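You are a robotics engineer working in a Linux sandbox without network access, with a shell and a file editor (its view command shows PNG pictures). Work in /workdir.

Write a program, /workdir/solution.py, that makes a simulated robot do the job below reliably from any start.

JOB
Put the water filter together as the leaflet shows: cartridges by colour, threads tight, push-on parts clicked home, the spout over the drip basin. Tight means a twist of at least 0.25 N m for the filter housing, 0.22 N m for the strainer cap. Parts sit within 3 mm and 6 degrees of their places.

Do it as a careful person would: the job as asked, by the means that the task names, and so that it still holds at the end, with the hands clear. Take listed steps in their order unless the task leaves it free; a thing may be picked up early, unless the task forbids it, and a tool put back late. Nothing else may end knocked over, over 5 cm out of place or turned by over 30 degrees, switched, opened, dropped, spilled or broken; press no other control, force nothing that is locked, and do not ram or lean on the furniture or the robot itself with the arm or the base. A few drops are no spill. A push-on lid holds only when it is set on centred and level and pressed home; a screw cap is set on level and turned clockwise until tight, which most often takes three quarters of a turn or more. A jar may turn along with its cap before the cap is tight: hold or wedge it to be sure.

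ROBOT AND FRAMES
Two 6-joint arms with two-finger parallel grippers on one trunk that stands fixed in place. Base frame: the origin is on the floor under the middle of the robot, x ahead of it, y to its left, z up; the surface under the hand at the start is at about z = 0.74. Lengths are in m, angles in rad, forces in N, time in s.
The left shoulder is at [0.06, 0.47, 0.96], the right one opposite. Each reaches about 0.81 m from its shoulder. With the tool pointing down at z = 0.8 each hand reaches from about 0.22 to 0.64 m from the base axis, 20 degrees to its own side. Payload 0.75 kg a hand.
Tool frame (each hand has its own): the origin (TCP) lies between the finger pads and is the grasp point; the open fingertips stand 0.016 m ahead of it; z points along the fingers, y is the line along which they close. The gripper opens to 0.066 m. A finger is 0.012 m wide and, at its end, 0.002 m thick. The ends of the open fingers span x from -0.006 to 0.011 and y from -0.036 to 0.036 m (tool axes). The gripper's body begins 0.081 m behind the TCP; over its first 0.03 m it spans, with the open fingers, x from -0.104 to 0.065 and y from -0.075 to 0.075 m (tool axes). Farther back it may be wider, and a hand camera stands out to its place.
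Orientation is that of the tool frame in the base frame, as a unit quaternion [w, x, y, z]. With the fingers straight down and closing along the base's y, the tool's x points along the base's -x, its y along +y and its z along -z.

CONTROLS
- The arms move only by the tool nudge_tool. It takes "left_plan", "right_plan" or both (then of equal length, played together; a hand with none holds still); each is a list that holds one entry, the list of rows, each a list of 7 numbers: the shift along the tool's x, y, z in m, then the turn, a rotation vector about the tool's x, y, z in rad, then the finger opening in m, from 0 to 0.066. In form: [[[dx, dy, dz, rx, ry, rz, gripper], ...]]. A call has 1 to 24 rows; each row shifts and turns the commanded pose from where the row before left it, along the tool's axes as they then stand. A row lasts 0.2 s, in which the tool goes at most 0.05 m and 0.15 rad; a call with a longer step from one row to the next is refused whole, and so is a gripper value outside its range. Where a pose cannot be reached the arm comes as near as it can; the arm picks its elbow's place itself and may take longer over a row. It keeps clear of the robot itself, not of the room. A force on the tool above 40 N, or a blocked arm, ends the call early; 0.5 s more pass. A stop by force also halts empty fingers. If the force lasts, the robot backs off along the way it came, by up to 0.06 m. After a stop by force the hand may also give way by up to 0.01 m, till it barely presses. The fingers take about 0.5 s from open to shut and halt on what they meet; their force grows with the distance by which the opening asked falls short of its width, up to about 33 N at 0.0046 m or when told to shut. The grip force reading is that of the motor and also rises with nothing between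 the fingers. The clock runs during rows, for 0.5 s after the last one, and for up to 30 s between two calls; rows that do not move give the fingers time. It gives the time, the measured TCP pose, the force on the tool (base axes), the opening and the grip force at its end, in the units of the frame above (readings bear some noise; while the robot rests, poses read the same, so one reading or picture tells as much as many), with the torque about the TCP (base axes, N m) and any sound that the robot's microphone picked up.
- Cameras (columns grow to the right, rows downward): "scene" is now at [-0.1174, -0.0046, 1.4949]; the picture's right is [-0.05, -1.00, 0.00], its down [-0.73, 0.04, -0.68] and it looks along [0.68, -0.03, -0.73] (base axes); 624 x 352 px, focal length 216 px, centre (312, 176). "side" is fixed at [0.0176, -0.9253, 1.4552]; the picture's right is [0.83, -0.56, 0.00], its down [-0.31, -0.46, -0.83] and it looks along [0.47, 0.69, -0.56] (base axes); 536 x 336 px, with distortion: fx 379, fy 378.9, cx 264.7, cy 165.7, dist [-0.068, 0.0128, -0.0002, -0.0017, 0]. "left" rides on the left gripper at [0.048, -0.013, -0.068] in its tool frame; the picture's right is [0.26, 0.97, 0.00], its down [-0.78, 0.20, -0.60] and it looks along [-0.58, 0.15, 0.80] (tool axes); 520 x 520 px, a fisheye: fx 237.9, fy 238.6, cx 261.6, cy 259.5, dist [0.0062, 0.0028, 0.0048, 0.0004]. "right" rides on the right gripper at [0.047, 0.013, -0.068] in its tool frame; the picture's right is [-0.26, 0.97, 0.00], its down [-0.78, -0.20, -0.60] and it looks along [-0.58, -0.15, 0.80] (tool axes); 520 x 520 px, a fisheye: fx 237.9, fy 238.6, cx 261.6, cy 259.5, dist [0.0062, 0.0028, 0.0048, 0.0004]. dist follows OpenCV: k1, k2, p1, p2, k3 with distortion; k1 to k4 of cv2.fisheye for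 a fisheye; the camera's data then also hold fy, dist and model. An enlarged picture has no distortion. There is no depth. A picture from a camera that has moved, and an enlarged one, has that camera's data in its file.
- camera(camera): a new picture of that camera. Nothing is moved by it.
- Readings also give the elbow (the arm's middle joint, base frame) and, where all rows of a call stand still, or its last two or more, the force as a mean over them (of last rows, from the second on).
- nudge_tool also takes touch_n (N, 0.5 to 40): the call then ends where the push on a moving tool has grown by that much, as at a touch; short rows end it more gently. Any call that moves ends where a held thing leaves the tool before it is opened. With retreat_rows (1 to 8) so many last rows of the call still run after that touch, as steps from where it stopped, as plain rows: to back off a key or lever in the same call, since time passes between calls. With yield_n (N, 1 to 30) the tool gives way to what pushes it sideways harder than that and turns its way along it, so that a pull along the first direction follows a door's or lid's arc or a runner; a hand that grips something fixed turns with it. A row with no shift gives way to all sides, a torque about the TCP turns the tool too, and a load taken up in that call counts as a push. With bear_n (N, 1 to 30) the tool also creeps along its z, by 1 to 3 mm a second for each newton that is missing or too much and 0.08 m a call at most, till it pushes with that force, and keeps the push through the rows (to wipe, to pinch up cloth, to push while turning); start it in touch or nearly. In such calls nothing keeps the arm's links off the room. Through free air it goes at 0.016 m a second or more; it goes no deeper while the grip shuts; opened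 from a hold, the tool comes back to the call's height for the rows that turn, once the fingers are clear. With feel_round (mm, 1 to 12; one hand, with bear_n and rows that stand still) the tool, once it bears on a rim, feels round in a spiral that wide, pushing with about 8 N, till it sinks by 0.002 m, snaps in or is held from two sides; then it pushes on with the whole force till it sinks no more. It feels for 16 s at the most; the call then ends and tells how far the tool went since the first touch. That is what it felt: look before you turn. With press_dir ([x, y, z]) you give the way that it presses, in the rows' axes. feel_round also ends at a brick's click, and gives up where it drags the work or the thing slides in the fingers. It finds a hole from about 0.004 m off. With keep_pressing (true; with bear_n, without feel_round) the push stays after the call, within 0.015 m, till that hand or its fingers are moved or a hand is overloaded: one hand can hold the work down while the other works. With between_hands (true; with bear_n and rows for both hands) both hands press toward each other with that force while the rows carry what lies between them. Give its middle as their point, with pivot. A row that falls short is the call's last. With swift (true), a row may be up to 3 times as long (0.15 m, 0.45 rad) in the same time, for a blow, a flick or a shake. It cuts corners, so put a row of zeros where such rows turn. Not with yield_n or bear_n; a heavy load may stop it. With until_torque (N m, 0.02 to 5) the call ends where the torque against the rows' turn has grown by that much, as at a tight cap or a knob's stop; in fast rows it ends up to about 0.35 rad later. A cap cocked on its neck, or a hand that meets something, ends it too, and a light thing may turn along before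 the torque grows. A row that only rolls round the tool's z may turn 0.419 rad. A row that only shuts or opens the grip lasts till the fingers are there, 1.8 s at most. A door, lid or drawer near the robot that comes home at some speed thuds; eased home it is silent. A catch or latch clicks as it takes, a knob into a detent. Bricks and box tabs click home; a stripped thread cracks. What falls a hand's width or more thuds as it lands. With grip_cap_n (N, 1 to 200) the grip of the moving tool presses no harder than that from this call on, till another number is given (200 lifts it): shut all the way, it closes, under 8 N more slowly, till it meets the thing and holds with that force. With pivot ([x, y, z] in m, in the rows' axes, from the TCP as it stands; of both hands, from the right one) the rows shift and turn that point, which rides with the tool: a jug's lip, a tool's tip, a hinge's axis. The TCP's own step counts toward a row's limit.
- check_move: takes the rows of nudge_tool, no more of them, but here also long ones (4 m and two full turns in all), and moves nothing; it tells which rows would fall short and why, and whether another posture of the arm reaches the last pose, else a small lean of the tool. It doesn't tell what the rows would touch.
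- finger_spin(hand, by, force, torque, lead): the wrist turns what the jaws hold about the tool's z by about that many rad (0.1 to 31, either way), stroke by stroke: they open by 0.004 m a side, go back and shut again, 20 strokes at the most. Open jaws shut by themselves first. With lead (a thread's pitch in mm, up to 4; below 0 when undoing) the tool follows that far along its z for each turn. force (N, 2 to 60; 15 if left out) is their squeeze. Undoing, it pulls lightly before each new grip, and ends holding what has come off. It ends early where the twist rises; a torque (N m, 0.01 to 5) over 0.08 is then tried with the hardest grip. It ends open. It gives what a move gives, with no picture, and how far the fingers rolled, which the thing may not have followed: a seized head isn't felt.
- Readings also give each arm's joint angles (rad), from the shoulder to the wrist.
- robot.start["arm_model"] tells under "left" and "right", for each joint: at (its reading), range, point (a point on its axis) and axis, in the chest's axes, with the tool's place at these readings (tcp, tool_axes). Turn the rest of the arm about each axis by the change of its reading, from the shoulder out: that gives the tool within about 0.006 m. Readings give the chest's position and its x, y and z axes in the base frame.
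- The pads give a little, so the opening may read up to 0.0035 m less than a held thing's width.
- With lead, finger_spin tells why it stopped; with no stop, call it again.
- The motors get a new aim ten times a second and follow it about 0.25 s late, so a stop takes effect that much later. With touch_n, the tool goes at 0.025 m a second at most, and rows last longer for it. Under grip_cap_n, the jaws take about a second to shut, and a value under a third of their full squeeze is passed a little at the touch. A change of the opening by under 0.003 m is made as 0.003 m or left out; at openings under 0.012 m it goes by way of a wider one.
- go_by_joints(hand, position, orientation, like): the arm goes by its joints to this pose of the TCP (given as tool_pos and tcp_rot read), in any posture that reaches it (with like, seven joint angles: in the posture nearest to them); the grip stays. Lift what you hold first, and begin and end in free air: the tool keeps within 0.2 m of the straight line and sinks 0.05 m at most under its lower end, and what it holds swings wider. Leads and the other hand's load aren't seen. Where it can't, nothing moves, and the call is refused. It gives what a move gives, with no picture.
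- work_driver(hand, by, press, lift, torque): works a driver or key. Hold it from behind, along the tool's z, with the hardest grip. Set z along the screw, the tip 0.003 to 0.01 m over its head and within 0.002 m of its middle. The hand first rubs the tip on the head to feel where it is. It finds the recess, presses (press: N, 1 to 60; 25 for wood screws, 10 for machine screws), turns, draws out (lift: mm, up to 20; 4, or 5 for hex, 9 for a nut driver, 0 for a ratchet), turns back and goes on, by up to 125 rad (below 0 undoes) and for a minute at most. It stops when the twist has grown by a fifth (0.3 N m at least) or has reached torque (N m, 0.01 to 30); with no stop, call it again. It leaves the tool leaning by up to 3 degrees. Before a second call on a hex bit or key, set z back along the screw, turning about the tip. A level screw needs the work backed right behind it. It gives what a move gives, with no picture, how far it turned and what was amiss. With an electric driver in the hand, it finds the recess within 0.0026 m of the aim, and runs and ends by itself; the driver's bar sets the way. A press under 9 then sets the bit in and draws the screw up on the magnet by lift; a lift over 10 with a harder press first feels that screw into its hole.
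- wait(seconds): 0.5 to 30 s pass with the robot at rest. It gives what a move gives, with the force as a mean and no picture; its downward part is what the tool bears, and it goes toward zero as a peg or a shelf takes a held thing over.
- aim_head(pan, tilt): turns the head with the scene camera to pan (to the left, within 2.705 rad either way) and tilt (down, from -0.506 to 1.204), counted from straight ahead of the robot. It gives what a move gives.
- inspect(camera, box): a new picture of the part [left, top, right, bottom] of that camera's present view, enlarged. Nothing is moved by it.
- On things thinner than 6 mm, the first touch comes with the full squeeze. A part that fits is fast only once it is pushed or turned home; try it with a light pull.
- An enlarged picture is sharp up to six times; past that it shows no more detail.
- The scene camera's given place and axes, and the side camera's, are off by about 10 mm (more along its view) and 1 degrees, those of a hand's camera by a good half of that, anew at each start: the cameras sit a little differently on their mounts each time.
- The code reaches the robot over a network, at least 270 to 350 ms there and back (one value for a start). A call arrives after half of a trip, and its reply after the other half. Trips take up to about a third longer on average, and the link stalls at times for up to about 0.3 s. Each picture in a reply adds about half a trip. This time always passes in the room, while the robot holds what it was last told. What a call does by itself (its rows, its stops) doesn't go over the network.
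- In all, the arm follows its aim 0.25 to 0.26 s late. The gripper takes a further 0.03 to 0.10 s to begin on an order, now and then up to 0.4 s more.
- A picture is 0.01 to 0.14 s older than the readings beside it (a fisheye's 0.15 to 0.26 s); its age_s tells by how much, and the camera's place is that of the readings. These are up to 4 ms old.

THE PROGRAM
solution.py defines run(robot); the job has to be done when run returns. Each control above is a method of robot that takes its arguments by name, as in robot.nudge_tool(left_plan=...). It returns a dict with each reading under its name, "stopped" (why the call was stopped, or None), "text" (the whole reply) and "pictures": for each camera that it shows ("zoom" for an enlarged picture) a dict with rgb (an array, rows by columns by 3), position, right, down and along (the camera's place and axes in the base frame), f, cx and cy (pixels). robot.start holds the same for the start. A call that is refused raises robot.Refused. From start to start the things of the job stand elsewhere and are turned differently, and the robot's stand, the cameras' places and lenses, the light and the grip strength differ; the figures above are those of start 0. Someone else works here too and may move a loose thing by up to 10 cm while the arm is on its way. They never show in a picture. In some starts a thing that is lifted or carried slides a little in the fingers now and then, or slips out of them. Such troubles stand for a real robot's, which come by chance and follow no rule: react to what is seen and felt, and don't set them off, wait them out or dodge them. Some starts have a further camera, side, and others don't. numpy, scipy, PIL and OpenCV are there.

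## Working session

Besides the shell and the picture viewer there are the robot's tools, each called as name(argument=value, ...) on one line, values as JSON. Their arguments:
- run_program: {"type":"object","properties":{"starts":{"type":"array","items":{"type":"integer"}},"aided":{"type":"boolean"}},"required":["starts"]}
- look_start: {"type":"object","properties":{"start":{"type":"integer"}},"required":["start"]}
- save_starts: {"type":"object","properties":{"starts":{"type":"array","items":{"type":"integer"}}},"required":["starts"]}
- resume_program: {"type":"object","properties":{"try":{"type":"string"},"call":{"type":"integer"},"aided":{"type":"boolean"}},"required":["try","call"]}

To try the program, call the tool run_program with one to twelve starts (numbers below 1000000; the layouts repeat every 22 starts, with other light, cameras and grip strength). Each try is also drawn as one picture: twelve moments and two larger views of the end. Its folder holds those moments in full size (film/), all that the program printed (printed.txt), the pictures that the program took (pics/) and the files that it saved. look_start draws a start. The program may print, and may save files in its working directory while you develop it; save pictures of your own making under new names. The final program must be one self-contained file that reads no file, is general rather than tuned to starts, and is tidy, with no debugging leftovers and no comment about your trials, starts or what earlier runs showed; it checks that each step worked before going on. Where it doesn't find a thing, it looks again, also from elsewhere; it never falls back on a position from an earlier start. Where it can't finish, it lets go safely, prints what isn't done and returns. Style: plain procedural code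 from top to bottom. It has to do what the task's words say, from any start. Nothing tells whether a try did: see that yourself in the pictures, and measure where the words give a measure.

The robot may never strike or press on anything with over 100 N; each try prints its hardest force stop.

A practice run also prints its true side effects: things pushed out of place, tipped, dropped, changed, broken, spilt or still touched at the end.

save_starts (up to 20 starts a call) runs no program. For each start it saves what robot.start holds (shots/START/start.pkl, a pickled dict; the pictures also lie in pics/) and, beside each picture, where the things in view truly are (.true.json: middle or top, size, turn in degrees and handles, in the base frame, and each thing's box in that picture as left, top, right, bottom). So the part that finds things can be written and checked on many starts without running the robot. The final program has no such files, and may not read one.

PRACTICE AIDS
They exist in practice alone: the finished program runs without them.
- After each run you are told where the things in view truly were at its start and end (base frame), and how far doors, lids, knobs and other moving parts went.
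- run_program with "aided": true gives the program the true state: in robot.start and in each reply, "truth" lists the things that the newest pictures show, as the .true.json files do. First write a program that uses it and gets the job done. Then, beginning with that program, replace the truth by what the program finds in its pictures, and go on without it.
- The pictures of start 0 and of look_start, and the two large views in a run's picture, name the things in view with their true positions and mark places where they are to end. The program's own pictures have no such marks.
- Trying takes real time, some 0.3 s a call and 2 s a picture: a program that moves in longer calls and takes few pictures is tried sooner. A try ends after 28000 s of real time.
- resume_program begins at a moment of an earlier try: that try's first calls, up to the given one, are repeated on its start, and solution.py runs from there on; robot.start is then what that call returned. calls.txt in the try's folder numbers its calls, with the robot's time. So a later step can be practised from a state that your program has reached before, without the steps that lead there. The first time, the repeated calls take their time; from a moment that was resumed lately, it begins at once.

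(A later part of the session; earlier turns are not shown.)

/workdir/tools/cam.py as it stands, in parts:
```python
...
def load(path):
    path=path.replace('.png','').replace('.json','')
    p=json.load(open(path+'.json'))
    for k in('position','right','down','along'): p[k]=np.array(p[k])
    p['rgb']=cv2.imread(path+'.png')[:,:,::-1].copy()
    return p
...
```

```bash
cd /workdir; cat src/ia_freeing.py; cat tools/ed.py; cat tools/track.py; cat exp/trace.py; ls runs | tail -20
```

```text
# ---------------------------------------------------------------- getting at parts that can't be gripped where they are

DRAWING_FORCE = 5


def least_cost(part, solids):
    """What the easiest grip on a part costs among these solids."""
    return next(take_costs(part, solids)).min()


def shift_part(robot, part, coming=()):
    """Moves a part to a free place where it can be taken even when more solids have come. False if there is no way to."""
    kind, solids = part["kind"], surroundings(part)
    here, tools = take_costs(part, solids)
    places = places_for(part, [*solids, *coming]) if np.isfinite(here).any() else []
    cost = np.array([here + [grip_costs(hand, kind, T, [*solids, *coming], np.isfinite(here).any(0))[0] for hand in SIDE] for T in places])
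    if not np.isfinite(cost).any():
        return False
    place, side, grip = np.unravel_index(cost.argmin(), cost.shape)
    if take(robot, list(SIDE)[side], part, tools[side, grip], grips(kind)[1][grip]):
        put_down(robot, list(SIDE)[side], places[place])
    return True


def make_room(robot, part, others):
    """Moves aside one of these other parts that bars the grip which would be the easiest on a part without them. False if none does."""
    cost, tools = take_costs(part, surroundings(part, *others))
    side, grip = np.unravel_index(cost.argmin(), cost.shape)
    hand, at, width = list(SIDE)[side], tools[side, grip], grips(part["kind"])[1][grip]
    kept_free = [cyl(0.11, TABLE_TOP, TABLE_TOP + 0.02, "unknown", apply(at, -0.08 * UP)[:2])]
    return np.isfinite(cost.min()) and any(shift_part(robot, other, kept_free) for other in others
                                           if np.isinf(tool_costs(hand, at[None], width, shape_of(other), LIFT)[0]))


def touching(place):
    """The tool's poses in which the lowest corner of its fingertips is at a place, and that corner for each."""
    azimuth, lean = np.reshape(np.meshgrid(np.arange(-90, 91, 7.5) * DEG, np.arange(0, 68, 7.5) * DEG), (2, -1))
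    corners = np.array([FINGER_X, 0, FINGER_END]) + np.minimum(lean / (12 * DEG), 1)[:, None] * [0.0055, 0, 0]
    return pose(place, leaning(azimuth, lean)) @ pose(-corners), corners


def plan_drawing(part, solids):
    """How to draw a part to where it can be gripped, or nearer: the hand, the tool's pose, the pinch's width (0: pressed on), the shift."""
    points = apply(part["T"], surface_points(part["kind"]))
    width = 0.048 if np.ptp(points, axis=0).max() < 0.045 else 0
    places = [points.mean(0) - 0.003 * UP] if width else [[*apply(part["T"], z * UP)[:2], points[:, 2].max()] for z in (-0.03, 0, 0.03)]
    tools, best = np.vstack([touching(place)[0] for place in places]), (np.inf, None)
    for hand in SIDE:
        here, outward = tool_costs(hand, tools, width, solids, 0.02, True), (part["T"][:3, 3] - shoulder(hand)) * [1, 1, 0]
        for shift in rot_z(np.arange(0, 360, 20) * DEG)[..., 0] * 0.04 if np.isfinite(here.min()) else ():
            if clearance(shifted(part["T"], np.outer([0.5, 1], shift)), part_balls(part["kind"]), solids, -1).min() > 0.004:
                cost = here + tool_costs(hand, shifted(tools, shift), width, solids, 0.02, True)
                gain = -shift @ unit(outward) * (np.linalg.norm(outward) > 0.62)
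                then = min(least_cost(dict(part, T=shifted(part["T"], shift)), solids), 15 if gain > 0.02 else np.inf)
                best = min(best, (0.2 * cost.min() + then - 200 * gain, (hand, tools[cost.argmin()], width, shift)), key=lambda way: way[0])
    return best[1]


def draw(robot, part):
    """Draws a part along the table: pinched if it is small, else sliding or rolling under the fingertips. False if there is no way to."""
    plan, expected = plan_drawing(part, surroundings(part)), part["T"]
    if plan is None:
        return False
    hand, at, width, shift = plan
    ARMS[hand]["opening"] = WIDE_OPEN
    travel(robot, hand, within_reach(hand, at @ pose([0, 0, -BACK_OFF])))
    if locate(robot, hand, part):
        at = shifted(at, (part["T"] - expected)[:3, 3])
        approach(robot, hand, shifted(at, 0.005 * UP * (not width)), width)
        if width:
            set_opening(robot, hand, 0, grip_cap_n=200)
        path = angles_for(hand, np.vstack([[at] * 3, straight_line(at, shifted(at, shift), 0.004)]))
        path = path + SOFTNESS * torques_for(hand, np.array([FINGER_X, 0, FINGER_END]), 0 if width else DRAWING_FORCE)
        follow(robot, hand, path, free=False)
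        set_opening(robot, hand, opening_for(width))
        slide(robot, hand, shifted(tool(hand), 0.025 * UP), stride=0.006)
        ARMS[hand]["opening"] = WIDE_OPEN
        back_off(robot, hand)
        part["T"] = shifted(part["T"], 0.6 * shift)
        locate(robot, hand, part)
    return True


def free_up(robot, part):
    """Makes one move towards being able to grip a part; False if there is none. The spout can't stand, so it is the last to be moved."""
    others = [other for other in loose_parts() if other is not part and other["T"] is not None]
    return (make_room(robot, part, [other for other in others if other["kind"] != "spout"]) or draw(robot, part)
            or make_room(robot, part, others))


def barred(part, coming):
    """Whether solids that are to come would make a part much harder to get at, other loose parts aside."""
    solids = surroundings(*loose_parts())
    now, later = least_cost(part, solids), least_cost(part, solids + coming)
    return later > max(10, now + 3) if np.isfinite(now) else plan_drawing(part, solids + coming) is None


def clear_the_way(robot, steps):
    """Moves to the front of the table those parts that the cartridges and housings, once they are on, would bar the way to."""
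    if any(part["T"] is None for part in loose_parts()):
        survey(robot)
    for part in [part for part in loose_parts() if part["kind"] != "spout"]:
        its_turn = max(k for k, step in enumerate(steps) if step[0] == part["kind"])
        coming = [solid for kind, place, height, _, _ in steps[:its_turn] if height > 0.05
                  for solid in moved(ROOM["base"] @ pose([*place, height]), SHAPES[kind])]
        for _ in range(6 if coming else 0):
            if part["T"] is None and not find_again(robot, part) or not barred(part, coming):
                break
            if not (shift_part(robot, part, coming) or free_up(robot, part)):
                break
import glob
def _find(a):
    hits=[p for p in sorted(glob.glob('/workdir/src/*.py')) if a in open(p).read()]
    assert len(hits)==1,(hits,a); return hits[0]
def sub(a,b,p=None):
    p=p or _find(a); s=open(p).read(); assert s.count(a)==1,(s.count(a),p,a); open(p,'w').write(s.replace(a,b))
def between(a,b,new,p=None):
    p=p or _find(a); s=open(p).read(); i=s.index(a); j=s.index(b,i+1) if b else len(s); open(p,'w').write(s[:i]+new+s[j:])
def redef(name,new):
    """replaces the def called name"""
    import re
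    p=_find('def %s('%name); s=open(p).read(); i=s.index('def %s('%name); m=re.search(r'\n\n\n(?=\S)',s[i:]); j=i+m.start() if m else len(s.rstrip())
    open(p,'w').write(s[:i]+new.strip('\n')+s[j:])
import pickle,sys,numpy as np
# track.py RUN name from to : tool and the nearest such thing, each nudge
C=pickle.load(open('/workdir/runs/'+sys.argv[1].replace('_','_start')+'/calls.pkl','rb'))
f=lambda v,k=1e3:' '.join('%4.0f'%x for x in np.ravel(v)*k)
for c in C:
    r=c['reply']
    if int(sys.argv[3])<=c['n']<=int(sys.argv[4]) and c['name']=='nudge_tool':
        h='left' if 'left_plan' in c['kw'] else 'right'; p=np.array(r[h+'_tool_pos'])
        ts=[t for t in r.get('truth') or [] if sys.argv[2] in t['name']]
        t=min(ts,key=lambda t:np.linalg.norm(t['centre']-p+[0,0,.04])) if ts else None
        print(c['n'],h[0],'r%-2d'%len(c['kw'][h+'_plan'][0]),f(p),'gap %.1f'%(r[h+'_finger_gap']*1e3),'F',f(r[h+'_ft_force'],1),'|','%s t%d y%d'%(f(t['centre']),t['tilt'],t['yaw']) if t else '-',(r['stopped'] or '')[:40],r.get('heard') or '')
# ---- development only: tracing of the steps
LOWERLOG = open('lowerlog.txt', 'w', buffering=1)
def tru(kind, T):
    robot = DEV['robot']
    if not robot.truth or T is None: return ''
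    c = [t for t in robot.truth if NAMES.get(t['name']) == kind]
    if not c: return 'true?'
    t = min(c, key=lambda t: np.linalg.norm(np.array(t['centre']) - T[:3, 3]))
    return 'true %d %d %d t%d y%d' % (*np.round(np.array(t['centre']) * 1e3), t['tilt'], t['yaw'])
def fm(v, k=1e3, f='%.1f'): return '(' + ' '.join(f % x for x in np.ravel(v) * k) + ')'
def at_(T): return 'None' if T is None else fm(T[:3, 3], f='%.0f') + ('' if T[2, 2] > 0.995 else 't%d' % (np.arccos(T[2, 2]) / DEG))
def traced(name, before=None):
    def deco(after):
        f = globals()[name]
        def g(*a, **kw):
            b = before(*a, **kw) if before else None
            t0 = time.process_time(); r = f(*a, **kw); DEV['dt'] = time.process_time() - t0; DEV['b'] = b
            try: line = after(r, *a, **kw)
            except Exception: line = traceback.format_exc()
            if line is not None: say('[%d %ds] %s %s' % (DEV['robot'].n, DEV['robot'].clock, name, line))
            return r
        globals()[name] = g
    return deco
def ori(hand, T): return '%d/%d' % (np.arccos(-T[2, 2]) / DEG, wrap(heading(T[:3, 2]) - heading(T[:3, 3] - shoulder(hand))) / DEG)
@traced('find_base')
def _(r, robot): return '%s %s %.1f' % (r, at_(ROOM.get('base')), heading(ROOM['base'][:3, 0]) / DEG if r else 0)
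@traced('learn_arm')
def _(r, robot, h):
    arm = ARMS[h]; DEV['fits'] = h == 'right'
    return '%s %s n%d rms %s off %s stand %s' % (h, r, len(arm['sightings']), fm(learn_faults(h).std(0), 1) if r else '', fm(arm['faults'][:6], 1 / DEG), fm(arm['faults'][12:15]))
@traced('survey', lambda robot: [p['T'] for p in ROOM['parts']])
def _(r, robot): return '%.0fs ' % DEV['dt'] + ' '.join('%s%s' % (p['kind'], at_(p['T'])) for p, T in zip(ROOM['parts'], DEV['b']) if p['T'] is None or (T is not None and p['T'] is not T) or (T is None and DEV.get('fits')))
@traced('find_again')
def _(r, robot, part): return '%s %s' % (part['kind'], at_(part['T']))
@traced('plan_grip')
def _(r, part): return part['kind'] + ' ' + at_(part['T']) + (' NONE' if r is None else ' %s w%d %s via %s c%.1f' % (r[0], r[2] * 1e3, ori(r[0], r[1]), None if r[3] is None else at_(r[3]), r[4])) + (' %.0fs' % DEV['dt'] if DEV['dt'] > 5 else '')
@traced('shift_part', lambda robot, part, *a: part['T'])
def _(r, robot, part, *a): return '%s %s %s -> %s' % (r, part['kind'], at_(DEV['b']), at_(part['T']))
@traced('plan_drawing')
def _(r, part, solids): DEV['drawing'] = 'NONE' if r is None else '%s %s w%d %s' % (r[0], ori(r[0], r[1]), r[2] * 1e3, fm(r[3][:2], f='%.0f'))
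@traced('draw', lambda robot, part: (part['T'], tru(part['kind'], part['T'])))
def _(r, robot, part): return '%s %s %s %s -> %s %s' % (part['kind'], DEV['drawing'], at_(DEV['b'][0]), DEV['b'][1], at_(part['T']), tru(part['kind'], DEV['b'][0]))
@traced('locate', lambda robot, hand, part: part['T'])
def _(r, robot, hand, part): return None if r and np.linalg.norm((part['T'] - DEV['b'])[:3, 3]) < 0.008 else '%s %s -> %s' % (r, at_(DEV['b']), at_(part['T']))
@traced('take')
def _(r, robot, hand, part, at, width): return '%s gap %.1f %s' % (r, ARMS[hand]['gap'] * 1e3, tru(part['kind'], at)) if not r or abs(ARMS[hand]['gap'] - width + 0.002) > 0.003 else None
@traced('still_held', lambda robot, hand: ARMS[hand]['holds'])
def _(r, robot, hand): return 'LOST' if DEV['b'] is not None and not r else None
@traced('slide')
def _(r, robot, hand, *goals, **kw): return None if r else 'HELD BACK %s' % fm((tool(hand) - goals[-1])[:3, 3])
@traced('see_grip', lambda hand, views: ARMS[hand]['grip'])
def _(r, hand, views):
    d = difference(ARMS[hand]['grip'], DEV['b'])
    if np.linalg.norm(d[:3]) > 0.0025 or np.linalg.norm(d[3:]) > 3 * DEG: return '%s%s' % (fm(d[:3]), fm(d[3:], 1 / DEG))
@traced('see_base', lambda hand, views: ROOM['base'])
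def _(r, hand, views):
    if r is DEV['b']: return 'HIDDEN'
    d = difference(r, DEV['b'])
    if np.linalg.norm(d[:3]) > 0.005 or abs(d[5]) > 1.5 * DEG: return '%s %s' % (fm(d[:3]), fm(d[3:], 1 / DEG))
@traced('line_up', lambda robot, *a: robot.n)
def _(r, robot, hand, seat, *a):
    DEV['lined'] = '%s c%d' % (ori(hand, tool(hand)), robot.n - DEV['b'])
    if r is not None:
        part = ARMS[hand]['holds']; nominal = r @ inv(seat) @ part['seat']
        DEV['hover'] = (part, true_at(part['kind'], r), level_axes(hand, r), (nominal - held_pose(hand))[:3, 3])
    return 'NONE' if r is None else None
def true_at(kind, T):
    c = [np.array(t['centre']) for t in DEV['robot'].truth or [] if NAMES.get(t['name']) == kind]
    return min(c, key=lambda p: np.linalg.norm(p - T[:3, 3])) if c else None
_still_to_go = still_to_go
def still_to_go(hand, T):
    r = _still_to_go(hand, T); DEV.setdefault('togo', []).append(r); return r
@traced('lower', lambda robot, hand, T: (DEV.update(togo=[]), ARMS[hand]['holds'])[1])
def _(r, robot, hand, T):
    part, g = DEV['b'], DEV['togo']
    print(robot.n, part['kind'], hand, DEV['lined'], '%.1f' % (r * 1e3), *[fm(x) for x in g], file=LOWERLOG)
    return '%s %.1f of %.0f %s %s' % (DEV['lined'], r * 1e3, part['sink'] * 1e3, ''.join(fm(x) for x in g[:2] + g[2:][-1:]), tru(part['kind'], T) if r > 0.003 else '')
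@traced('seated')
def _(r, robot, hand, part, *a):
    hover, now = DEV.pop('hover', [None]), true_at(part['kind'], seat_of(part))
    bias = ' bias %s' % fm(np.vstack([hover[2], UP]) @ (now - hover[1] - hover[3])) if r and hover[0] is part and now is not None and hover[1] is not None else ''
    return '%s %s %s%s' % (r, None if part['T'] is None else fm((part['T'] - seat_of(part))[:3, 3]) + ' t%.1f turn %.0f' % (np.arccos(min(part['T'][2, 2], 1)) / DEG, turn_left(part) / DEG), tru(part['kind'], seat_of(part)), bias)
@traced('widest_swing')
def _(r, part, angle): return 'NONE' if r is None else '%s w%d n%d %s..%s' % (r[0], r[1] * 1e3, len(r[2]) - 1, ori(r[0], ROOM['base'] @ r[2][0]), ori(r[0], ROOM['base'] @ r[2][-1]))
@traced('pressing_pose')
def _(r, part): return 'NONE' if r is None else r[0] + ' ' + ori(r[0], ROOM['base'] @ r[1])
@traced('push')
def _(r, robot, hand, point, force):
    c = CALLS[-2]['reply']; return '%d F %s moved %s' % (force, fm(c[hand + '_ft_force'], 1, '%.0f'), fm(np.array(c[hand + '_tool_pos']) - CALLS[-3]['reply'].get(hand + '_tool_pos', 0)))
@traced('stroke')
def _(r, robot, hand, axis, steps, twist_wanted):
    c = [c for c in CALLS[-3:] if 'until_torque' in c['kw']][-1]['reply']
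    DEV.setdefault('strokes', []).append('%d%s:%d' % (r[0] / DEG, '!' * r[1], 100 * c[hand + '_torque'][2]))
@traced('screwed_down')
def _(r, robot, hand, part): return '%.1f after %s base %s %.1f %s' % (r * 1e3, ' '.join(DEV.pop('strokes', [])), fm((ROOM['base'] - ROOM['home'])[:2, 3]), heading((inv(ROOM['home']) @ ROOM['base'])[:3, 0]) / DEG, tru(part['kind'], seat_of(part)))
@traced('screw_tight')
def _(r, robot, part): return None if r else 'FAILED ' + ' '.join(DEV.pop('strokes', []))
@traced('press_home')
def _(r, robot, part): return '%s %s' % (r, tru(part['kind'], seat_of(part)))
@traced('put_down', lambda robot, hand, place=None: ARMS[hand]['holds'])
def _(r, robot, hand, place=None): return at_(DEV['b']['T'])
@traced('mount_part')
def _(r, robot, part): checkpoint(robot); return '%s %s =====' % (part['kind'], r)
@traced('get_ready')
def _(r, robot): checkpoint(robot); return '%s =====' % r
_run = run
def run(robot):
    robot = DEV['robot'] = Logged(robot)
    try: _run(robot)
    except Exception: say(traceback.format_exc()); print('CRASH', traceback.format_exc()[-600:])
    finally: FITFILE.close(); say('end [%d] %ds cpu %d' % (robot.n, robot.clock, time.process_time())); dump()
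022_start73
022_start77
023_start69
023_start70
023_start73
023_start77
024_start102
024_start104
024_start88
024_start90
024_start91
024_start92
024_start94
024_start98
025_start110
025_start111
025_start112
025_start113
025_start116
025_start124
```

```bash
cd /workdir; for s in 110 111 112 116 124; do echo == $s; grep -n "grid\|basin" runs/025_start$s/log.txt | cut -c1-170 | head -8; grep grid runs/025_start$s/lowerlog.txt | cut -c1-150 | head -6; done
```

```text
== 110
126:[910 1845s] plan_grip basin (518 -336 750) right w58 0/-18 via None c0.0
129:[931 1886s] mount_part basin True =====
130:[931 1886s] plan_grip grid (546 -586 750) right w12 0/47 via None c0.3
134:[959 1943s] plan_grip grid (490 -198 801)t10 right w12 5/13 via None c0.6
159:[1187 2314s] plan_grip grid (303 71 750) right w12 14/-5 via None c0.6
179:[1357 2690s] plan_grip grid (298 68 750) right w12 14/-21 via None c0.7
189:[1434 2853s] plan_grip grid (302 61 750) right w12 7/-5 via None c0.6
214:[1657 3366s] plan_grip grid (294 75 750) right w12 14/-21 via None c0.7
951 grid right 0/-41 c6 2.7 (-0.1 2.4 24.4) (-1.6 -0.4 16.3) (2.2 -0.5 6.4) (2.2 -0.5 6.4) (4.8 -0.8 2.7)
984 grid right 14/-18 c12 7.5 (-0.8 1.9 22.4) (-1.7 0.8 16.0) (1.9 0.7 7.5) (1.9 0.7 7.5)
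993 grid right 15/-20 c7 7.6 (-1.3 4.3 24.3) (-3.5 -0.6 13.2) (1.5 -0.6 7.6) (1.5 -0.6 7.6)
1000 grid right 16/-20 c4 3.3 (-1.3 3.9 21.8) (-0.5 -0.0 18.2) (1.7 -0.5 6.4) (1.7 -0.5 6.4) (5.4 -1.9 3.3)
1015 grid right 28/-23 c13 8.4 (0.9 3.4 22.6) (-0.6 0.7 14.6) (3.0 -0.7 8.4) (3.0 -0.7 8.4)
1030 grid right 29/-23 c13 7.3 (0.2 3.0 23.1) (-0.2 -0.2 17.4) (3.2 -0.4 7.3) (3.2 -0.4 7.3)
== 111
128:[954 1976s] plan_grip basin (587 -364 750) right w58 0/-50 via None c0.0
131:[959 1988s] plan_grip basin (550 -426 750) right w58 0/-11 via None c0.0
134:[983 2036s] mount_part basin True =====
135:[983 2036s] plan_grip grid (265 -258 751) right w12 0/-133 via None c0.3
138:[1006 2087s] mount_part grid True =====
1001 grid right 0/147 c6 2.9 (-1.2 2.9 22.8) (-2.1 -0.5 15.0) (0.7 -0.9 6.3) (0.7 -0.9 6.3) (3.3 -1.6 2.9)
== 112
121:[891 1898s] plan_grip basin (600 -405 750) right w58 7/66 via None c0.2
125:[920 1958s] mount_part basin True =====
126:[920 1958s] plan_grip grid (480 -684 750) right w12 0/122 via None c0.5
156:[1111 2290s] mount_part grid True =====
936 grid right 1/1 c6 7.6 (0.1 3.8 24.4) (-1.1 -0.8 15.5) (2.4 -1.1 7.6) (2.4 -1.1 7.6)
948 grid right 5/-16 c10 9.9 (-1.8 4.9 22.4) (-3.3 -1.1 13.8) (0.7 -1.0 9.9) (0.7 -1.0 9.9)
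957 grid right 5/-15 c7 6.8 (-0.9 1.7 23.7) (-2.2 0.3 15.1) (1.6 -0.3 6.8) (1.6 -0.3 6.8)
969 grid right 11/-16 c10 6.7 (-1.9 3.5 22.7) (-1.5 -0.7 15.5) (2.7 -1.7 6.7) (2.7 -1.7 6.7)
978 grid right 19/-17 c7 8.2 (-1.4 4.2 22.3) (-0.9 -0.9 15.5) (3.0 -1.3 8.2) (3.0 -1.3 8.2)
987 grid right 23/-18 c7 8.9 (-1.1 3.2 23.6) (-1.5 1.6 14.8) (2.4 -0.7 8.9) (2.4 -0.7 8.9)
== 116
117:[853 1838s] plan_grip basin (574 -343 750) right w58 0/-18 via None c0.0
120:[878 1890s] mount_part basin True =====
121:[878 1890s] plan_grip grid (299 -170 750) right w12 0/-105 via None c0.2
141:[1030 2184s] mount_part grid True =====
894 grid right 0/-4 c6 8.4 (0.2 3.8 23.6) (-1.8 -0.7 15.7) (2.0 -1.0 8.4) (2.0 -1.0 8.4)
901 grid right 0/-11 c4 3.5 (0.4 1.8 25.1) (-0.5 0.8 17.3) (2.4 0.1 6.5) (2.4 0.1 6.5) (5.2 -1.0 3.5)
910 grid right 11/-27 c7 8.3 (-1.3 3.7 24.2) (-2.8 -0.8 15.0) (2.1 -1.0 8.3) (2.1 -1.0 8.3)
922 grid right 15/-25 c10 7.1 (-1.2 3.7 23.1) (-1.7 0.1 15.7) (2.1 -0.6 7.1) (2.1 -0.6 7.1)
931 grid right 23/-28 c7 7.6 (-0.2 4.9 22.2) (-0.6 -0.3 16.0) (2.5 -0.2 7.6) (2.5 -0.2 7.6)
940 grid right 24/-28 c7 9.0 (0.0 2.4 24.5) (-1.5 -0.4 15.6) (2.9 -0.8 9.0) (2.9 -0.8 9.0)
== 124
119:[867 1841s] plan_grip basin (553 -339 750) right w58 7/-21 via None c0.1
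123:[900 1914s] mount_part basin True =====
124:[900 1914s] plan_grip grid (501 -419 750) right w12 7/-19 via None c0.5
127:[919 1956s] mount_part grid True =====
914 grid right 7/17 c3 0.9 (0.4 3.5 23.8) (-1.5 0.4 15.2) (1.0 -0.3 2.5) (1.0 -0.3 2.5) (1.9 -0.1 0.9)
```

```bash
cd /workdir; cat exp/devlog.py; cat tools/showfit.py; cat tools/gripset.py; cat tools/dev.py
```

```text
# ---- development only: logging
import pickle, time, os, traceback
np.set_printoptions(precision=4, suppress=True, linewidth=220)
CALLS, DEV = [], {}
LOG = open('log.txt', 'w', buffering=1)
FITLOG = open('fitlog.txt', 'w', buffering=1)
FITFILE = open('fits.pkl', 'wb')
def say(*a): print(*a, file=LOG)
class Logged:
    def __init__(self, robot):
        self.robot, self.start, self.Refused, self.n, self.clock = robot, robot.start, robot.Refused, 0, 0
        self.truth = robot.start.get('truth')
    def __getattr__(self, name):
        f = getattr(self.robot, name)
        def call(**kw):
            try: r = f(**kw)
            except self.Refused as e:
                say('   [%d]' % self.n, name, 'REFUSED', str(e)[:200]); raise
            self.n += 1
            if r.get('truth') is not None: self.truth = r['truth']
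            if 'clock' in r: self.clock = r['clock']
            for c, p in (r.get('pictures') or {}).items(): p['tag'] = '%03d_%s' % (self.n, c)
            CALLS.append(dict(n=self.n, name=name, kw=kw, reply={k: v for k, v in r.items() if k != 'pictures'}, aim={h: ARMS[h].get('aim') for h in ARMS}, way={h: ARMS[h]['way'].copy() for h in ARMS}))
            stop = str(r.get('stopped') or '')
            if (stop and 'torque grew' not in stop) or r.get('heard') or 'out of reach' in r.get('text', ''):
                say('   [%d]' % self.n, name, 'stopped=%s' % stop[:90] if stop else '', 'heard=%s' % r.get('heard') if r.get('heard') else '', 'OUT OF REACH' if 'out of reach' in r.get('text', '') else '')
            return r
        return call
def dump(name='calls.pkl', what=None):
    pickle.dump(CALLS if what is None else what, open(name, 'wb'))
_make_view = make_view
def make_view(picture): return dict(_make_view(picture), tag=picture.get('tag'))
_fit = fit
def fit(views, solids, others, centre, freedom, reach=12, rounds=3):
    r = _fit(views, solids, others, centre, freedom, reach, rounds)
    DEV['lastfit'] = r
    if 'tool' in views[0] and DEV.get('fits'):
        k = DEV['k'] = DEV.get('k', -1) + 1
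        import sys
        pickle.dump(dict(n=DEV['robot'].n, views=[{a: b for a, b in v.items() if a not in ('image', 'fits', 'usable')} for v in views], solids=solids, others=others, centre=centre, freedom=freedom, reach=reach, result=r), FITFILE); FITFILE.flush()
        print('fit %d call %d %s/%s: %d solids share %.2f n %.0f' % (k, DEV['robot'].n, sys._getframe(2).f_code.co_name, sys._getframe(1).f_code.co_name, len(solids), r[1], r[2]), 'move', mm(apply(r[0], centre) - centre), np.round(turn_vector(r[0][:3, :3]) / DEG, 1), file=FITLOG)
    return r
def mm(v): return np.round(np.asarray(v) * 1e3, 1)
def checkpoint(robot):
    slim = lambda lens: {k: v for k, v in lens.items() if k not in ('fits', 'image')}
    dump('ck_%d.pkl' % robot.n, ({h: dict(a, lens=slim(a['lens'])) for h, a in ARMS.items()}, dict(ROOM, scene_lens=slim(ROOM['scene_lens'])), robot.n, HEARD)); dump()
def restore(robot, path):
    arms, room, robot.n, heard = pickle.load(open(path, 'rb')); ARMS.update(arms); ROOM.update(room); HEARD.update(heard)
NAMES={'seal ring':'ring','sediment cartridge':'sediment','carbon cartridge':'carbon','membrane cartridge':'membrane','gauze strainer':'gauze','drip basin':'basin','drip grid':'grid','filter housing':'housing','strainer cap':'cap','inlet elbow':'elbow','tap knob':'knob','swan-neck spout':'spout'}
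exec(open('/workdir/tools/dev.py').read())
# showfit.py size cols run_start:k[:viewindex][c] ...   (c = crop)
ims=[]
for a in sys.argv[3:]:
    crop=a.endswith('c'); a=a.rstrip('c').split(':')
    F=load_fit(a[0],int(a[1])); v=F['views'][int(a[2]) if len(a)>2 else -1]
    S=int(sys.argv[1]); sol=moved(F['result'][0],F['solids']); sc=S/520
    if crop:
        e=visible_edges(v,sol,F['others'])['pixels']
        if len(e): sc=min(4,S/(np.ptp(e,axis=0).max()+30))
    im=overlay(v,sol,F['others'],scale=sc,crop=crop)[::-1,::-1].copy()
    cv2.putText(im,'%s:%s %.2f'%(a[0],a[1],F['result'][1]),(3,14),0,0.45,(255,255,0),1,cv2.LINE_AA); ims.append(im)
sheet(ims,'/workdir/view/a.png',int(sys.argv[2]))
# gripset.py RUNS: collect see_grip cases -> view/gripset.pkl
exec(open('/workdir/tools/dev.py').read())
NAMES={'seal ring':'ring','sediment cartridge':'sediment','carbon cartridge':'carbon','membrane cartridge':'membrane','gauze strainer':'gauze','drip basin':'basin','drip grid':'grid','filter housing':'housing','strainer cap':'cap','inlet elbow':'elbow','tap knob':'knob','swan-neck spout':'spout'}
def kind_of(solids):
    for k,s in SHAPES.items():
        if len(s)==len(solids) and all(a['colour']==b['colour'] and np.allclose(a['half'],b['half']) for a,b in zip(s,solids)): return k
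what=sys.argv[1]; out=[]
for r in sys.argv[2:]:
    F=load_fits(r); lines=[l for l in open(folder(r)+'/fitlog.txt') if what in l]
    C={c['n']:c for c in pickle.load(open(folder(r)+'/calls.pkl','rb'))}
    by={}
    for l in lines:
        k=int(l.split()[1])
        if k<len(F): by.setdefault(F[k]['n'],[]).append(k)
    for n,ks in by.items():
        ks=[k for k in ks if kind_of(F[k]['solids'])]
        if not ks or n not in C: continue
        f=F[ks[0]]; kind=kind_of(f['solids'])
        T=f['solids'][0]['T']@inv(SHAPES[kind][0]['T'])
        tr=[t for m in (n,n-1) for t in C[m]['reply'].get('truth') or [] if NAMES.get(t['name'])==kind]
        t=min(tr,key=lambda t:np.linalg.norm(np.array(t['centre'])-T[:3,3])) if tr else None
        out.append(dict(run=r,n=n,k=ks[0],kind=kind,T=T,views=f['views'],others=f['others'],truth=t,fits=[(F[k]['result'][1],F[k]['result'][2],F[k]['result'][0]@F[k]['solids'][0]['T']@inv(SHAPES[kind][0]['T'])) for k in ks]))
pickle.dump(out,open('/workdir/view/%s.pkl'%what,'wb')); print(len(out))
import collections; print(collections.Counter(o['kind'] for o in out))
import glob,pickle,sys,os,json
_src=''.join(open(f).read()+'\n' for f in sorted(glob.glob('/workdir/src/*.py')))
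exec(compile(_src,'built','exec'),globals())
np.set_printoptions(precision=4,suppress=True,linewidth=200)
def load_pic(path):
    path=path.replace('.png','').replace('.json','')
    p=json.load(open(path+'.json'))
    for k in('position','right','down','along'): p[k]=np.array(p[k])
    p['rgb']=cv2.imread(path+'.png')[:,:,::-1].copy()
    return p
def overlay(view,solids,others=(),scale=2,gain=1.3,crop=False,img=None,col=(0,255,0)):
    im=cv2.resize(np.uint8(np.clip(view['image']*gain,0,255)),None,fx=scale,fy=scale,interpolation=cv2.INTER_CUBIC) if img is None else img
    e=visible_edges(view,solids,list(others))
    for p,s in zip(e['pixels'],e['step']):
        q=(p+0.5)*scale-0.5
        cv2.circle(im,(int(round(q[0]*16)),int(round(q[1]*16))),12,col if not np.isnan(s[0]) else (255,0,255),-1,cv2.LINE_AA,4)
    if crop and len(e['pixels']):
        lo=np.maximum((e['pixels'].min(0)-15)*scale,0).astype(int); hi=((e['pixels'].max(0)+15)*scale).astype(int)
        im=im[lo[1]:hi[1],lo[0]:hi[0]]
    return im
def sheet(ims,out,cols=3,size=None):
    if size: ims=[cv2.resize(i,None,fx=size/max(i.shape[:2]),fy=size/max(i.shape[:2]),interpolation=cv2.INTER_AREA) for i in ims]
    h=max(i.shape[0] for i in ims); w=max(i.shape[1] for i in ims); rows=(len(ims)+cols-1)//cols
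    W=np.zeros((h*rows,w*cols,3),np.uint8)
    for k,i in enumerate(ims): W[(k//cols)*h:(k//cols)*h+i.shape[0],(k%cols)*w:(k%cols)*w+i.shape[1]]=i
    cv2.imwrite(out,W[:,:,::-1])
def folder(r): return '/workdir/runs/'+r.replace('_','_start')
_FC={}
def load_fits(r):
    if r not in _FC:
        _FC.clear(); _FC[r]=[]; f=open(folder(r)+'/fits.pkl','rb')
        while True:
            try: _FC[r].append(pickle.load(f))
            except Exception: break
    return _FC[r]
def load_fit(r,k):
    F=dict(load_fits(r)[k]); F['views']=[dict(make_view(load_pic(pic_of(r,v['tag'].split('_')[0]))),**v) for v in F['views']]; return F
def load_ck(r,n):
    arms,room,_,heard=pickle.load(open(folder(r)+'/ck_%d.pkl'%n,'rb')); ARMS.update(arms); ROOM.update(room); HEARD.update(heard)
sys.path.insert(0,'/workdir/tools'); from picmap import pic_of
def survey_view(r,first):
    """the mosaic of a survey whose first tile is this call; needs ROOM['scene_error']"""
    return classify(mosaic([scene_view(load_pic(pic_of(r,first+k))) for k in range(6)]))
```

```bash
cd /workdir; python3 - <<'E'
import json
t=json.load(open('shots/0/pics/'+sorted(f for f in __import__('os').listdir('shots/0/pics') if 'scene' in f and 'true' in f)[0]))
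for x in (t if isinstance(t,list) else t.get('things',t)): print({k:v for k,v in x.items() if k!='box'})
E
python3 tools/track.py 025_116 grid 885 935; python3 tools/track.py 025_116 basin 885 890
```

```text
{'name': 'seal ring', 'centre': [0.36, -0.266, 0.759], 'size': [0.058, 0.058, 0.004], 'yaw': -89.0, 'tilt': 0, 'foot_top_z': [0.757, 0.761]}
{'name': 'sediment cartridge', 'centre': [0.466, 0.286, 0.784], 'size': [0.036, 0.036, 0.088], 'yaw': -164.0, 'tilt': 0, 'foot_top_z': [0.74, 0.828]}
{'name': 'seal ring', 'centre': [0.362, -0.344, 0.759], 'size': [0.058, 0.058, 0.004], 'yaw': -89.0, 'tilt': 0, 'foot_top_z': [0.757, 0.761]}
{'name': 'carbon cartridge', 'centre': [0.547, 0.435, 0.784], 'size': [0.036, 0.036, 0.088], 'yaw': -25.0, 'tilt': 0, 'foot_top_z': [0.74, 0.828]}
{'name': 'seal ring', 'centre': [0.363, -0.422, 0.759], 'size': [0.058, 0.058, 0.004], 'yaw': -89.0, 'tilt': 0, 'foot_top_z': [0.757, 0.761]}
{'name': 'membrane cartridge', 'centre': [0.427, 0.216, 0.784], 'size': [0.036, 0.036, 0.088], 'yaw': 93.0, 'tilt': 0, 'foot_top_z': [0.74, 0.828]}
{'name': 'gauze strainer', 'centre': [0.359, -0.028, 0.756], 'size': [0.016, 0.016, 0.033], 'yaw': 110.0, 'tilt': 0, 'foot_top_z': [0.74, 0.773]}
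{'name': 'drip basin', 'centre': [0.522, -0.328, 0.75], 'size': [0.058, 0.058, 0.02], 'yaw': 51.0, 'tilt': 0, 'foot_top_z': [0.74, 0.76]}
{'name': 'drip grid', 'centre': [0.55, -0.577, 0.75], 'size': [0.05, 0.05, 0.021], 'yaw': -49.0, 'tilt': 0, 'foot_top_z': [0.74, 0.761]}
{'name': 'filter housing', 'centre': [0.668, 0.228, 0.769], 'size': [0.058, 0.058, 0.13], 'yaw': 2.0, 'tilt': 90, 'foot_top_z': [0.739, 0.798]}
{'name': 'filter housing', 'centre': [0.801, 0.436, 0.769], 'size': [0.058, 0.058, 0.13], 'yaw': 69.0, 'tilt': 90, 'foot_top_z': [0.739, 0.798]}
{'name': 'filter housing', 'centre': [0.375, 0.097, 0.769], 'size': [0.058, 0.058, 0.13], 'yaw': -141.0, 'tilt': 90, 'foot_top_z': [0.739, 0.798]}
{'name': 'strainer cap', 'centre': [0.384, 0.298, 0.754], 'size': [0.035, 0.035, 0.028], 'yaw': 160.0, 'tilt': 0, 'foot_top_z': [0.74, 0.768]}
{'name': 'inlet elbow', 'centre': [0.557, 0.224, 0.75], 'size': [0.032, 0.022, 0.036], 'yaw': -24.0, 'tilt': 96, 'foot_top_z': [0.736, 0.765]}
{'name': 'tap knob', 'centre': [0.69, -0.135, 0.751], 'size': [0.032, 0.032, 0.022], 'yaw': 136.0, 'tilt': 0, 'foot_top_z': [0.74, 0.762]}
{'name': 'swan-neck spout', 'centre': [0.672, -0.402, 0.835], 'size': [0.025, 0.104, 0.162], 'yaw': -2.0, 'tilt': 3, 'foot_top_z': [0.752, 0.919]}
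885 r r7   297 -159  804 gap 10.6 F   -1    0   -5 |  293 -163  789 t0 y-165  
886 r r14  495 -149  849 gap 10.6 F  -10   -9    0 |  491 -150  834 t0 y179  
887 r r7   494 -143  834 gap 10.6 F    0    1    2 |  490 -145  819 t0 y179  
890 r r9   490 -143  834 gap 10.6 F    2    1    2 |  486 -145  819 t1 y179  
893 r r4   491 -148  826 gap 10.6 F   -8   -6    1 |  487 -150  812 t0 y179  
894 r r6   494 -146  819 gap 10.6 F   -4   -2    8 |  490 -148  804 t0 y179  
895 r r7   495 -146  845 gap 10.6 F    0   -0   -5 |  491 -148  830 t0 y180  
896 r r8   491 -144  836 gap 10.6 F    0    2    2 |  487 -146  821 t0 y179  
899 r r4   491 -145  828 gap 10.6 F   -5   -4    2 |  487 -147  813 t0 y180  
900 r r6   494 -144  817 gap 10.6 F   -7   -5    6 |  489 -146  803 t4 y-180  
901 r r5   496 -143  814 gap 10.6 F   -3   -2   11 |  492 -145  800 t11 y-180  
902 r r8   496 -144  847 gap 10.6 F    5    4   -3 |  492 -146  833 t11 y-179  
903 r r8   489 -141  836 gap 10.6 F    2    2    2 |  484 -143  821 t11 y-180  
906 r r19  487 -141  834 gap 10.6 F    1    1    3 |  485 -143  818 t1 y179  
909 r r4   489 -146  824 gap 10.6 F   -4   -3    1 |  487 -148  809 t1 y179  
910 r r6   492 -143  818 gap 10.6 F   -2   -0    8 |  490 -145  803 t4 y-180  
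911 r r7   492 -144  845 gap 10.6 F   -1   -0   -5 |  490 -146  830 t4 y180  
912 r r7   488 -140  833 gap 10.6 F    0    1    3 |  487 -142  818 t3 y-179  
915 r r9   489 -144  834 gap 10.6 F    1    1    2 |  487 -146  819 t3 y179  
918 r r9   485 -142  833 gap 10.6 F    1    1    2 |  484 -144  818 t1 y179  
921 r r4   487 -145  826 gap 10.6 F   -3   -2    1 |  486 -147  810 t1 y179  
922 r r6   490 -143  817 gap 10.6 F   -3   -2    7 |  489 -145  802 t7 y180  
923 r r7   490 -145  847 gap 10.6 F    2    3   -4 |  489 -147  832 t7 y179  
924 r r8   486 -141  834 gap 10.6 F    0    1    3 |  484 -143  818 t7 y180  
927 r r15  485 -141  833 gap 10.6 F    1    1    2 |  486 -144  818 t0 y179  
930 r r4   488 -145  827 gap 10.6 F   -3   -2    2 |  488 -148  812 t1 y179  
931 r r6   490 -143  818 gap 10.6 F   -5   -5    7 |  491 -146  803 t2 y-180  
932 r r7   489 -145  845 gap 10.6 F    0    0   -6 |  489 -147  830 t3 y-180  
933 r r7   487 -141  834 gap 10.6 F    1    2    2 |  487 -144  819 t3 y-180  
885 r r7   297 -159  804 gap 10.6 F   -1    0   -5 |  492 -148  784 t0 y89  
886 r r14  495 -149  849 gap 10.6 F  -10   -9    0 |  492 -148  784 t0 y89  
887 r r7   494 -143  834 gap 10.6 F    0    1    2 |  492 -148  784 t0 y89  
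890 r r9   490 -143  834 gap 10.6 F    2    1    2 |  492 -148  784 t0 y89  
```

```bash
cd /workdir; grep -n "call 89[0-9] \|call 91[0-9] " runs/025_start124/fitlog.txt | tail -12 | cut -c1-150; grep "call 89[0-2] " runs/025_start116/fitlog.txt | cut -c1-150; sed -n 121,150p runs/025_start116/log.txt | cut -c1-170
```

```text
514:fit 513 call 911 spot/verify: 65 solids share 0.39 n 385 move [-10.1   8.9   0.3] [0.  0.  3.6]
515:fit 514 call 911 spot/verify: 65 solids share 0.40 n 423 move [ 8.6  2.4 -1.8] [-0.6 -0.3 -2.2]
516:fit 515 call 911 spot/verify: 65 solids share 0.33 n 407 move [7.1 0.3 1. ] [-0.7 -0.6 -2.7]
517:fit 516 call 911 spot/verify: 65 solids share 0.37 n 404 move [19.8 -1.2 -0.7] [ 0.3 -0.4 -6.5]
518:fit 517 call 911 spot/verify: 65 solids share 0.38 n 380 move [-14.6  18.6   0.8] [-0.2 -0.2  6.4]
519:fit 518 call 911 spot/verify: 65 solids share 0.28 n 360 move [-1.9 10.6  1.7] [-0.6  0.4  5. ]
520:fit 519 call 911 g/see_base: 17 solids share 0.60 n 446 move [-0.5 -0.3  0.2] [0.1 0.  0.3]
521:fit 520 call 911 see_seat/fit_part: 3 solids share 0.43 n 206 move [-1.3 -1.2 -0.1] [-0.   0.   0.4]
522:fit 521 call 919 g/see_base: 17 solids share 0.67 n 632 move [-0.3 -0.2  0.2] [ 0.2 -0.  -0.2]
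523:fit 522 call 919 seated/fit_part: 15 solids share 0.85 n 1139 move [1.4 0.4 0.9] [-0.1 -0.   0.2]
524:fit 523 call 919 seated/fit_part: 15 solids share 0.85 n 1128 move [1.4 0.4 1. ] [-0.4 -0.2  0.2]
525:fit 524 call 919 seated/fit_part: 15 solids share 0.85 n 1128 move [ 0.9 -0.  -0. ] [-0.6 -0.1  0.2]
fit 467 call 892 fit_held/laid: 15 solids share 0.46 n 1142 move [ 0.  -0.1  0. ] [0.  0.1 0.1]
fit 468 call 892 fit_held/laid: 15 solids share 0.47 n 1222 move [-3.9 -0.3  0.3] [ 1.1 -7.   0. ]
fit 469 call 892 fit_held/laid: 15 solids share 0.19 n 1479 move [0.  0.5 1. ] [  1.2 -12.6  -1.8]
fit 470 call 892 fit_held/laid: 15 solids share 0.17 n 1424 move [ 1.8 -0.3  6.4] [-1.8  2.3 -1.6]
fit 471 call 892 fit_held/laid: 15 solids share 0.19 n 1351 move [ 1.5  0.4 -0.5] [ 0.4 -8.8 -4.2]
fit 472 call 892 fit_held/laid: 15 solids share 0.16 n 1453 move [ 0.  -0.4 -0.4] [ 2.2 -1.3 -1.5]
fit 473 call 892 fit_held/laid: 15 solids share 0.21 n 1198 move [ 2.8 -1.  -3.2] [-2.1 -2.5 -4.4]
fit 474 call 892 g/see_base: 17 solids share 0.44 n 288 move [ 0.1 -0.2  0.2] [0.1 0.2 0.4]
fit 475 call 892 spot/verify: 65 solids share 0.52 n 255 move [ 9.8 -5.1  0.6] [ 0.2 -0.1 -3. ]
fit 476 call 892 spot/verify: 65 solids share 0.53 n 256 move [ 0.2 -0.3  0.5] [ 0.2 -0.  -0.1]
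fit 477 call 892 spot/verify: 65 solids share 0.53 n 256 move [-4.8 -0.3  0.5] [ 0.1 -0.   2.8]
fit 478 call 892 spot/verify: 65 solids share 0.53 n 256 move [-9.7 -0.3  0.4] [ 0.1 -0.   5.8]
fit 479 call 892 spot/verify: 65 solids share 0.52 n 255 move [19.4 -4.9  0.8] [ 0.2 -0.1 -5.9]
fit 480 call 892 spot/verify: 65 solids share 0.49 n 257 move [23.7 -4.6  0.8] [ 0.2 -0.  -8.7]
fit 481 call 892 spot/verify: 65 solids share 0.52 n 253 move [-19.4  -0.5   0.4] [ 0.1 -0.1  8.7]
fit 482 call 892 spot/verify: 65 solids share 0.29 n 144 move [7.6 3.  0.2] [-0.1  0.1  1.7]
fit 483 call 892 g/see_base: 17 solids share 0.45 n 279 move [ 0.4 -0.1  0.2] [0.  0.2 0.5]
fit 484 call 892 spot/verify: 65 solids share 0.12 n 266 move [-5.4 -0.7  0.6] [ 0.1 -0.5  4.9]
fit 485 call 892 spot/verify: 65 solids share 0.00 n 0 move [0. 0. 0.] [0. 0. 0.]
fit 486 call 892 spot/verify: 65 solids share 0.34 n 18 move [-0.2 -0.5 -0.3] [ 0.   0.  -0.4]
fit 487 call 892 spot/verify: 65 solids share 0.29 n 12 move [-0.1 -0.4 -0.1] [-0.   0.   0.1]
fit 488 call 892 spot/verify: 65 solids share 0.52 n 255 move [ 9.8 -5.1  0.6] [ 0.2 -0.1 -3. ]
fit 489 call 892 spot/verify: 65 solids share 0.52 n 255 move [19.4 -4.9  0.8] [ 0.2 -0.1 -5.9]
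fit 490 call 892 spot/verify: 65 solids share 0.53 n 255 move [ 5.1 -0.2  0.6] [ 0.2 -0.1 -0.1]
fit 491 call 892 spot/verify: 65 solids share 0.31 n 201 move [14.8 -0.3 -0.2] [ 0.4  0.4 -2.5]
fit 492 call 892 g/see_base: 17 solids share 0.45 n 279 move [ 0.4 -0.1  0.2] [0.  0.2 0.5]
fit 493 call 892 see_seat/fit_part: 3 solids share 0.68 n 99 move [-0.5  0.1 -0. ] [-0.  -0.  -0.1]
[878 1890s] plan_grip grid (299 -170 750) right w12 0/-105 via None c0.2
[894 1932s] lower 0/-4 c6 8.4 of 9 (0.2 3.8 23.6)(-1.8 -0.7 15.7)(2.0 -1.0 8.4) true 490 -148 804 t0 y179
[901 1949s] lower 0/-11 c4 3.5 of 9 (0.4 1.8 25.1)(-0.5 0.8 17.3)(5.2 -1.0 3.5) true 492 -145 800 t11 y-180
[905 1954s] see_grip (1.5 0.3 -1.0)(-0.9 10.3 -1.4)
[910 1977s] lower 11/-27 c7 8.3 of 9 (-1.3 3.7 24.2)(-2.8 -0.8 15.0)(2.1 -1.0 8.3) true 490 -145 803 t4 y-180
[922 2008s] lower 15/-25 c10 7.1 of 9 (-1.2 3.7 23.1)(-1.7 0.1 15.7)(2.1 -0.6 7.1) true 489 -145 802 t7 y180
[926 2013s] see_grip (0.4 0.1 -0.3)(-0.7 7.9 -0.5)
[931 2029s] lower 23/-28 c7 7.6 of 9 (-0.2 4.9 22.2)(-0.6 -0.3 16.0)(2.5 -0.2 7.6) true 491 -146 803 t2 y-180
[940 2042s] lower 24/-28 c7 9.0 of 9 (0.0 2.4 24.5)(-1.5 -0.4 15.6)(2.9 -0.8 9.0) true 489 -145 804 t0 y179
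[946 2053s] lower 25/-28 c4 8.7 of 9 (1.1 4.7 24.9)(-0.2 0.3 16.2)(3.5 0.6 8.7) true 488 -145 804 t2 y180
[958 2071s] lower 27/-29 c10 8.4 of 9 (0.3 3.5 24.4)(0.1 -0.2 16.7)(2.3 -0.5 8.4) true 490 -145 804 t0 y179
[967 2086s] lower 27/-29 c7 9.7 of 9 (-0.8 3.9 24.8)(-0.9 -0.4 17.0)(1.8 -1.0 9.7) true 490 -148 804 t0 y178
[976 2100s] lower 27/-28 c7 7.4 of 9 (-0.2 3.4 23.4)(-1.1 -0.3 16.6)(1.9 -0.6 7.4) true 491 -145 803 t2 y179
[985 2114s] lower 29/-28 c7 7.5 of 9 (0.1 2.8 23.4)(-1.5 -0.7 15.3)(2.6 -0.7 7.5) true 491 -146 804 t2 y179
[991 2124s] lower 30/-28 c4 8.3 of 9 (-1.0 3.7 24.8)(-2.7 0.6 14.7)(1.7 0.4 8.3) true 492 -146 804 t1 y179
[1000 2138s] lower 31/-29 c7 8.4 of 9 (-0.8 3.7 22.9)(-2.6 0.1 14.3)(1.2 0.3 8.4) true 490 -147 804 t0 y179
[1009 2153s] lower 31/-29 c7 8.9 of 9 (0.4 4.2 24.8)(-0.4 0.8 15.2)(2.3 -0.4 8.9) true 490 -148 805 t1 y179
[1018 2167s] lower 32/-28 c7 7.9 of 9 (0.0 1.4 24.9)(-1.2 0.7 16.2)(2.3 -0.0 7.9) true 493 -144 804 t0 y179
[1025 2179s] lower 31/-29 c4 -0.5 of 9 (0.9 5.8 25.0)(0.4 0.5 15.1)(4.6 0.3 -0.5) 
[1030 2184s] seated True (1.3 1.8 0.3) t0.1 turn -0 true 494 -145 795 t0 y179 bias (-2.7 0.8 -1.0)
[1030 2184s] mount_part grid True =====
[1030 2184s] plan_grip spout (687 -257 754) right w10 45/-19 via None c9.5
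[1037 2198s] take True gap 21.8 true 678 -288 873 t3 y-2
[1041 2206s] see_grip (14.3 -1.5 12.4)(1.4 11.6 1.0)
[1045 2215s] see_grip (7.2 -0.2 -8.5)(0.2 2.2 0.1)
[1051 2228s] lower 58/-31 c10 1.4 of 19 (0.6 5.2 33.2)(0.2 -0.4 25.1)(3.4 -3.2 1.4) 
[1056 2233s] seated True (0.4 0.9 0.9) t3.7 turn -88 true 579 -193 854 t4 y-3 bias (-2.3 9.7 -5.8)
[1056 2233s] widest_swing right w10 n11 22/59..22/-34
[1068 2259s] seated True (-0.7 -0.4 -1.3) t1.3 turn -2 true 535 -147 854 t4 y-91
[1068 2259s] pressing_pose right 37/59
```

```bash
cd /workdir; for k in ring sediment carbon membrane housing gauze cap knob elbow basin grid spout; do echo -n "$k: "; for s in 110 111 112 113 116 124; do grep -B6 "mount_part $k True" runs/025_start$s/log.txt | grep -o "bias (.*)" | tail -1 | sed 's/bias //' | tr '\n' ' '; done; echo; done; for s in 110 111 112 113 116 124; do echo -n "$s: "; awk '{print $2}' runs/025_start$s/lowerlog.txt | uniq -c | awk '{printf "%s:%s ", substr($2,1,4), $1}'; echo; done
```

```text
ring: (-0.6 -0.7 0.3) (-0.2 0.2 0.6) (-0.3 0.4 1.0) (-0.3 1.8 -0.2) (-0.4 0.5 0.5) (0.2 -0.2 0.8) 
sediment: (0.3 -0.7 0.7) (0.4 0.6 0.5) (-1.3 0.3 0.5) (0.4 -0.0 1.3) (0.4 0.5 0.9) (-0.1 -0.4 0.4) 
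carbon: (-0.6 -0.4 0.5) (0.3 0.0 0.5) (0.1 -0.7 1.9) (-0.2 -0.6 1.1) (-0.0 0.6 0.9) (-0.6 -1.4 0.4) 
membrane: (-0.8 0.6 0.7) (1.1 -0.1 1.8) (-0.9 0.6 0.8) (1.0 0.7 0.1) (1.4 -0.8 0.4) (-0.6 -0.0 0.4) 
housing: (-0.4 -0.4 1.6) (1.6 -1.6 1.7) (0.9 2.0 -1.0) (0.8 1.0 1.3) (2.5 1.4 2.1) (3.0 -0.6 2.1) 
gauze: (-0.4 0.3 -0.0) (-0.8 0.6 -1.0) (-0.3 0.3 0.5) (-0.9 0.2 -0.9) (-0.0 -0.8 0.0) 
cap: (-0.4 -1.5 0.9) (-0.4 0.7 0.8) (-0.8 -0.2 0.3) (0.0 1.2 1.3) (-0.0 -1.1 1.5) 
knob: (-1.7 -2.0 0.9) (0.3 -0.3 0.7) (-0.1 -0.4 1.5) (0.3 0.8 0.6) (0.1 0.6 -0.4) 
elbow: (-0.3 -2.0 -0.4) (-0.1 -0.3 -0.2) (0.1 0.3 1.6) 
basin: (1.1 -0.2 0.2) (-1.2 0.2 0.3) (-0.1 -0.1 0.1) (0.7 -1.0 -0.6) (-1.2 -0.8 -0.6) 
grid: (-3.6 2.4 -4.1) (-2.5 0.5 -0.2) (1.0 0.9 1.1) (-2.7 0.8 -1.0) (-1.3 -0.0 0.8) 
spout: 
110: ring:3 sedi:1 carb:1 memb:1 hous:3 gauz:3 cap:1 knob:3 elbo:2 basi:1 grid:119 
111: ring:4 sedi:1 carb:1 memb:1 hous:3 gauz:1 cap:1 knob:2 elbo:11 basi:1 grid:1 spou:1 
112: ring:3 sedi:1 carb:2 memb:1 hous:3 gauz:4 cap:1 knob:1 elbo:4 basi:2 grid:19 spou:2 
113: ring:6 sedi:1 carb:1 memb:1 hous:2 
116: ring:3 sedi:1 carb:2 memb:1 hous:3 gauz:1 cap:1 knob:4 elbo:1 basi:1 grid:16 spou:1 
124: ring:3 sedi:1 carb:1 memb:2 hous:3 gauz:1 cap:1 knob:2 elbo:6 basi:2 grid:1 spou:1 
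```

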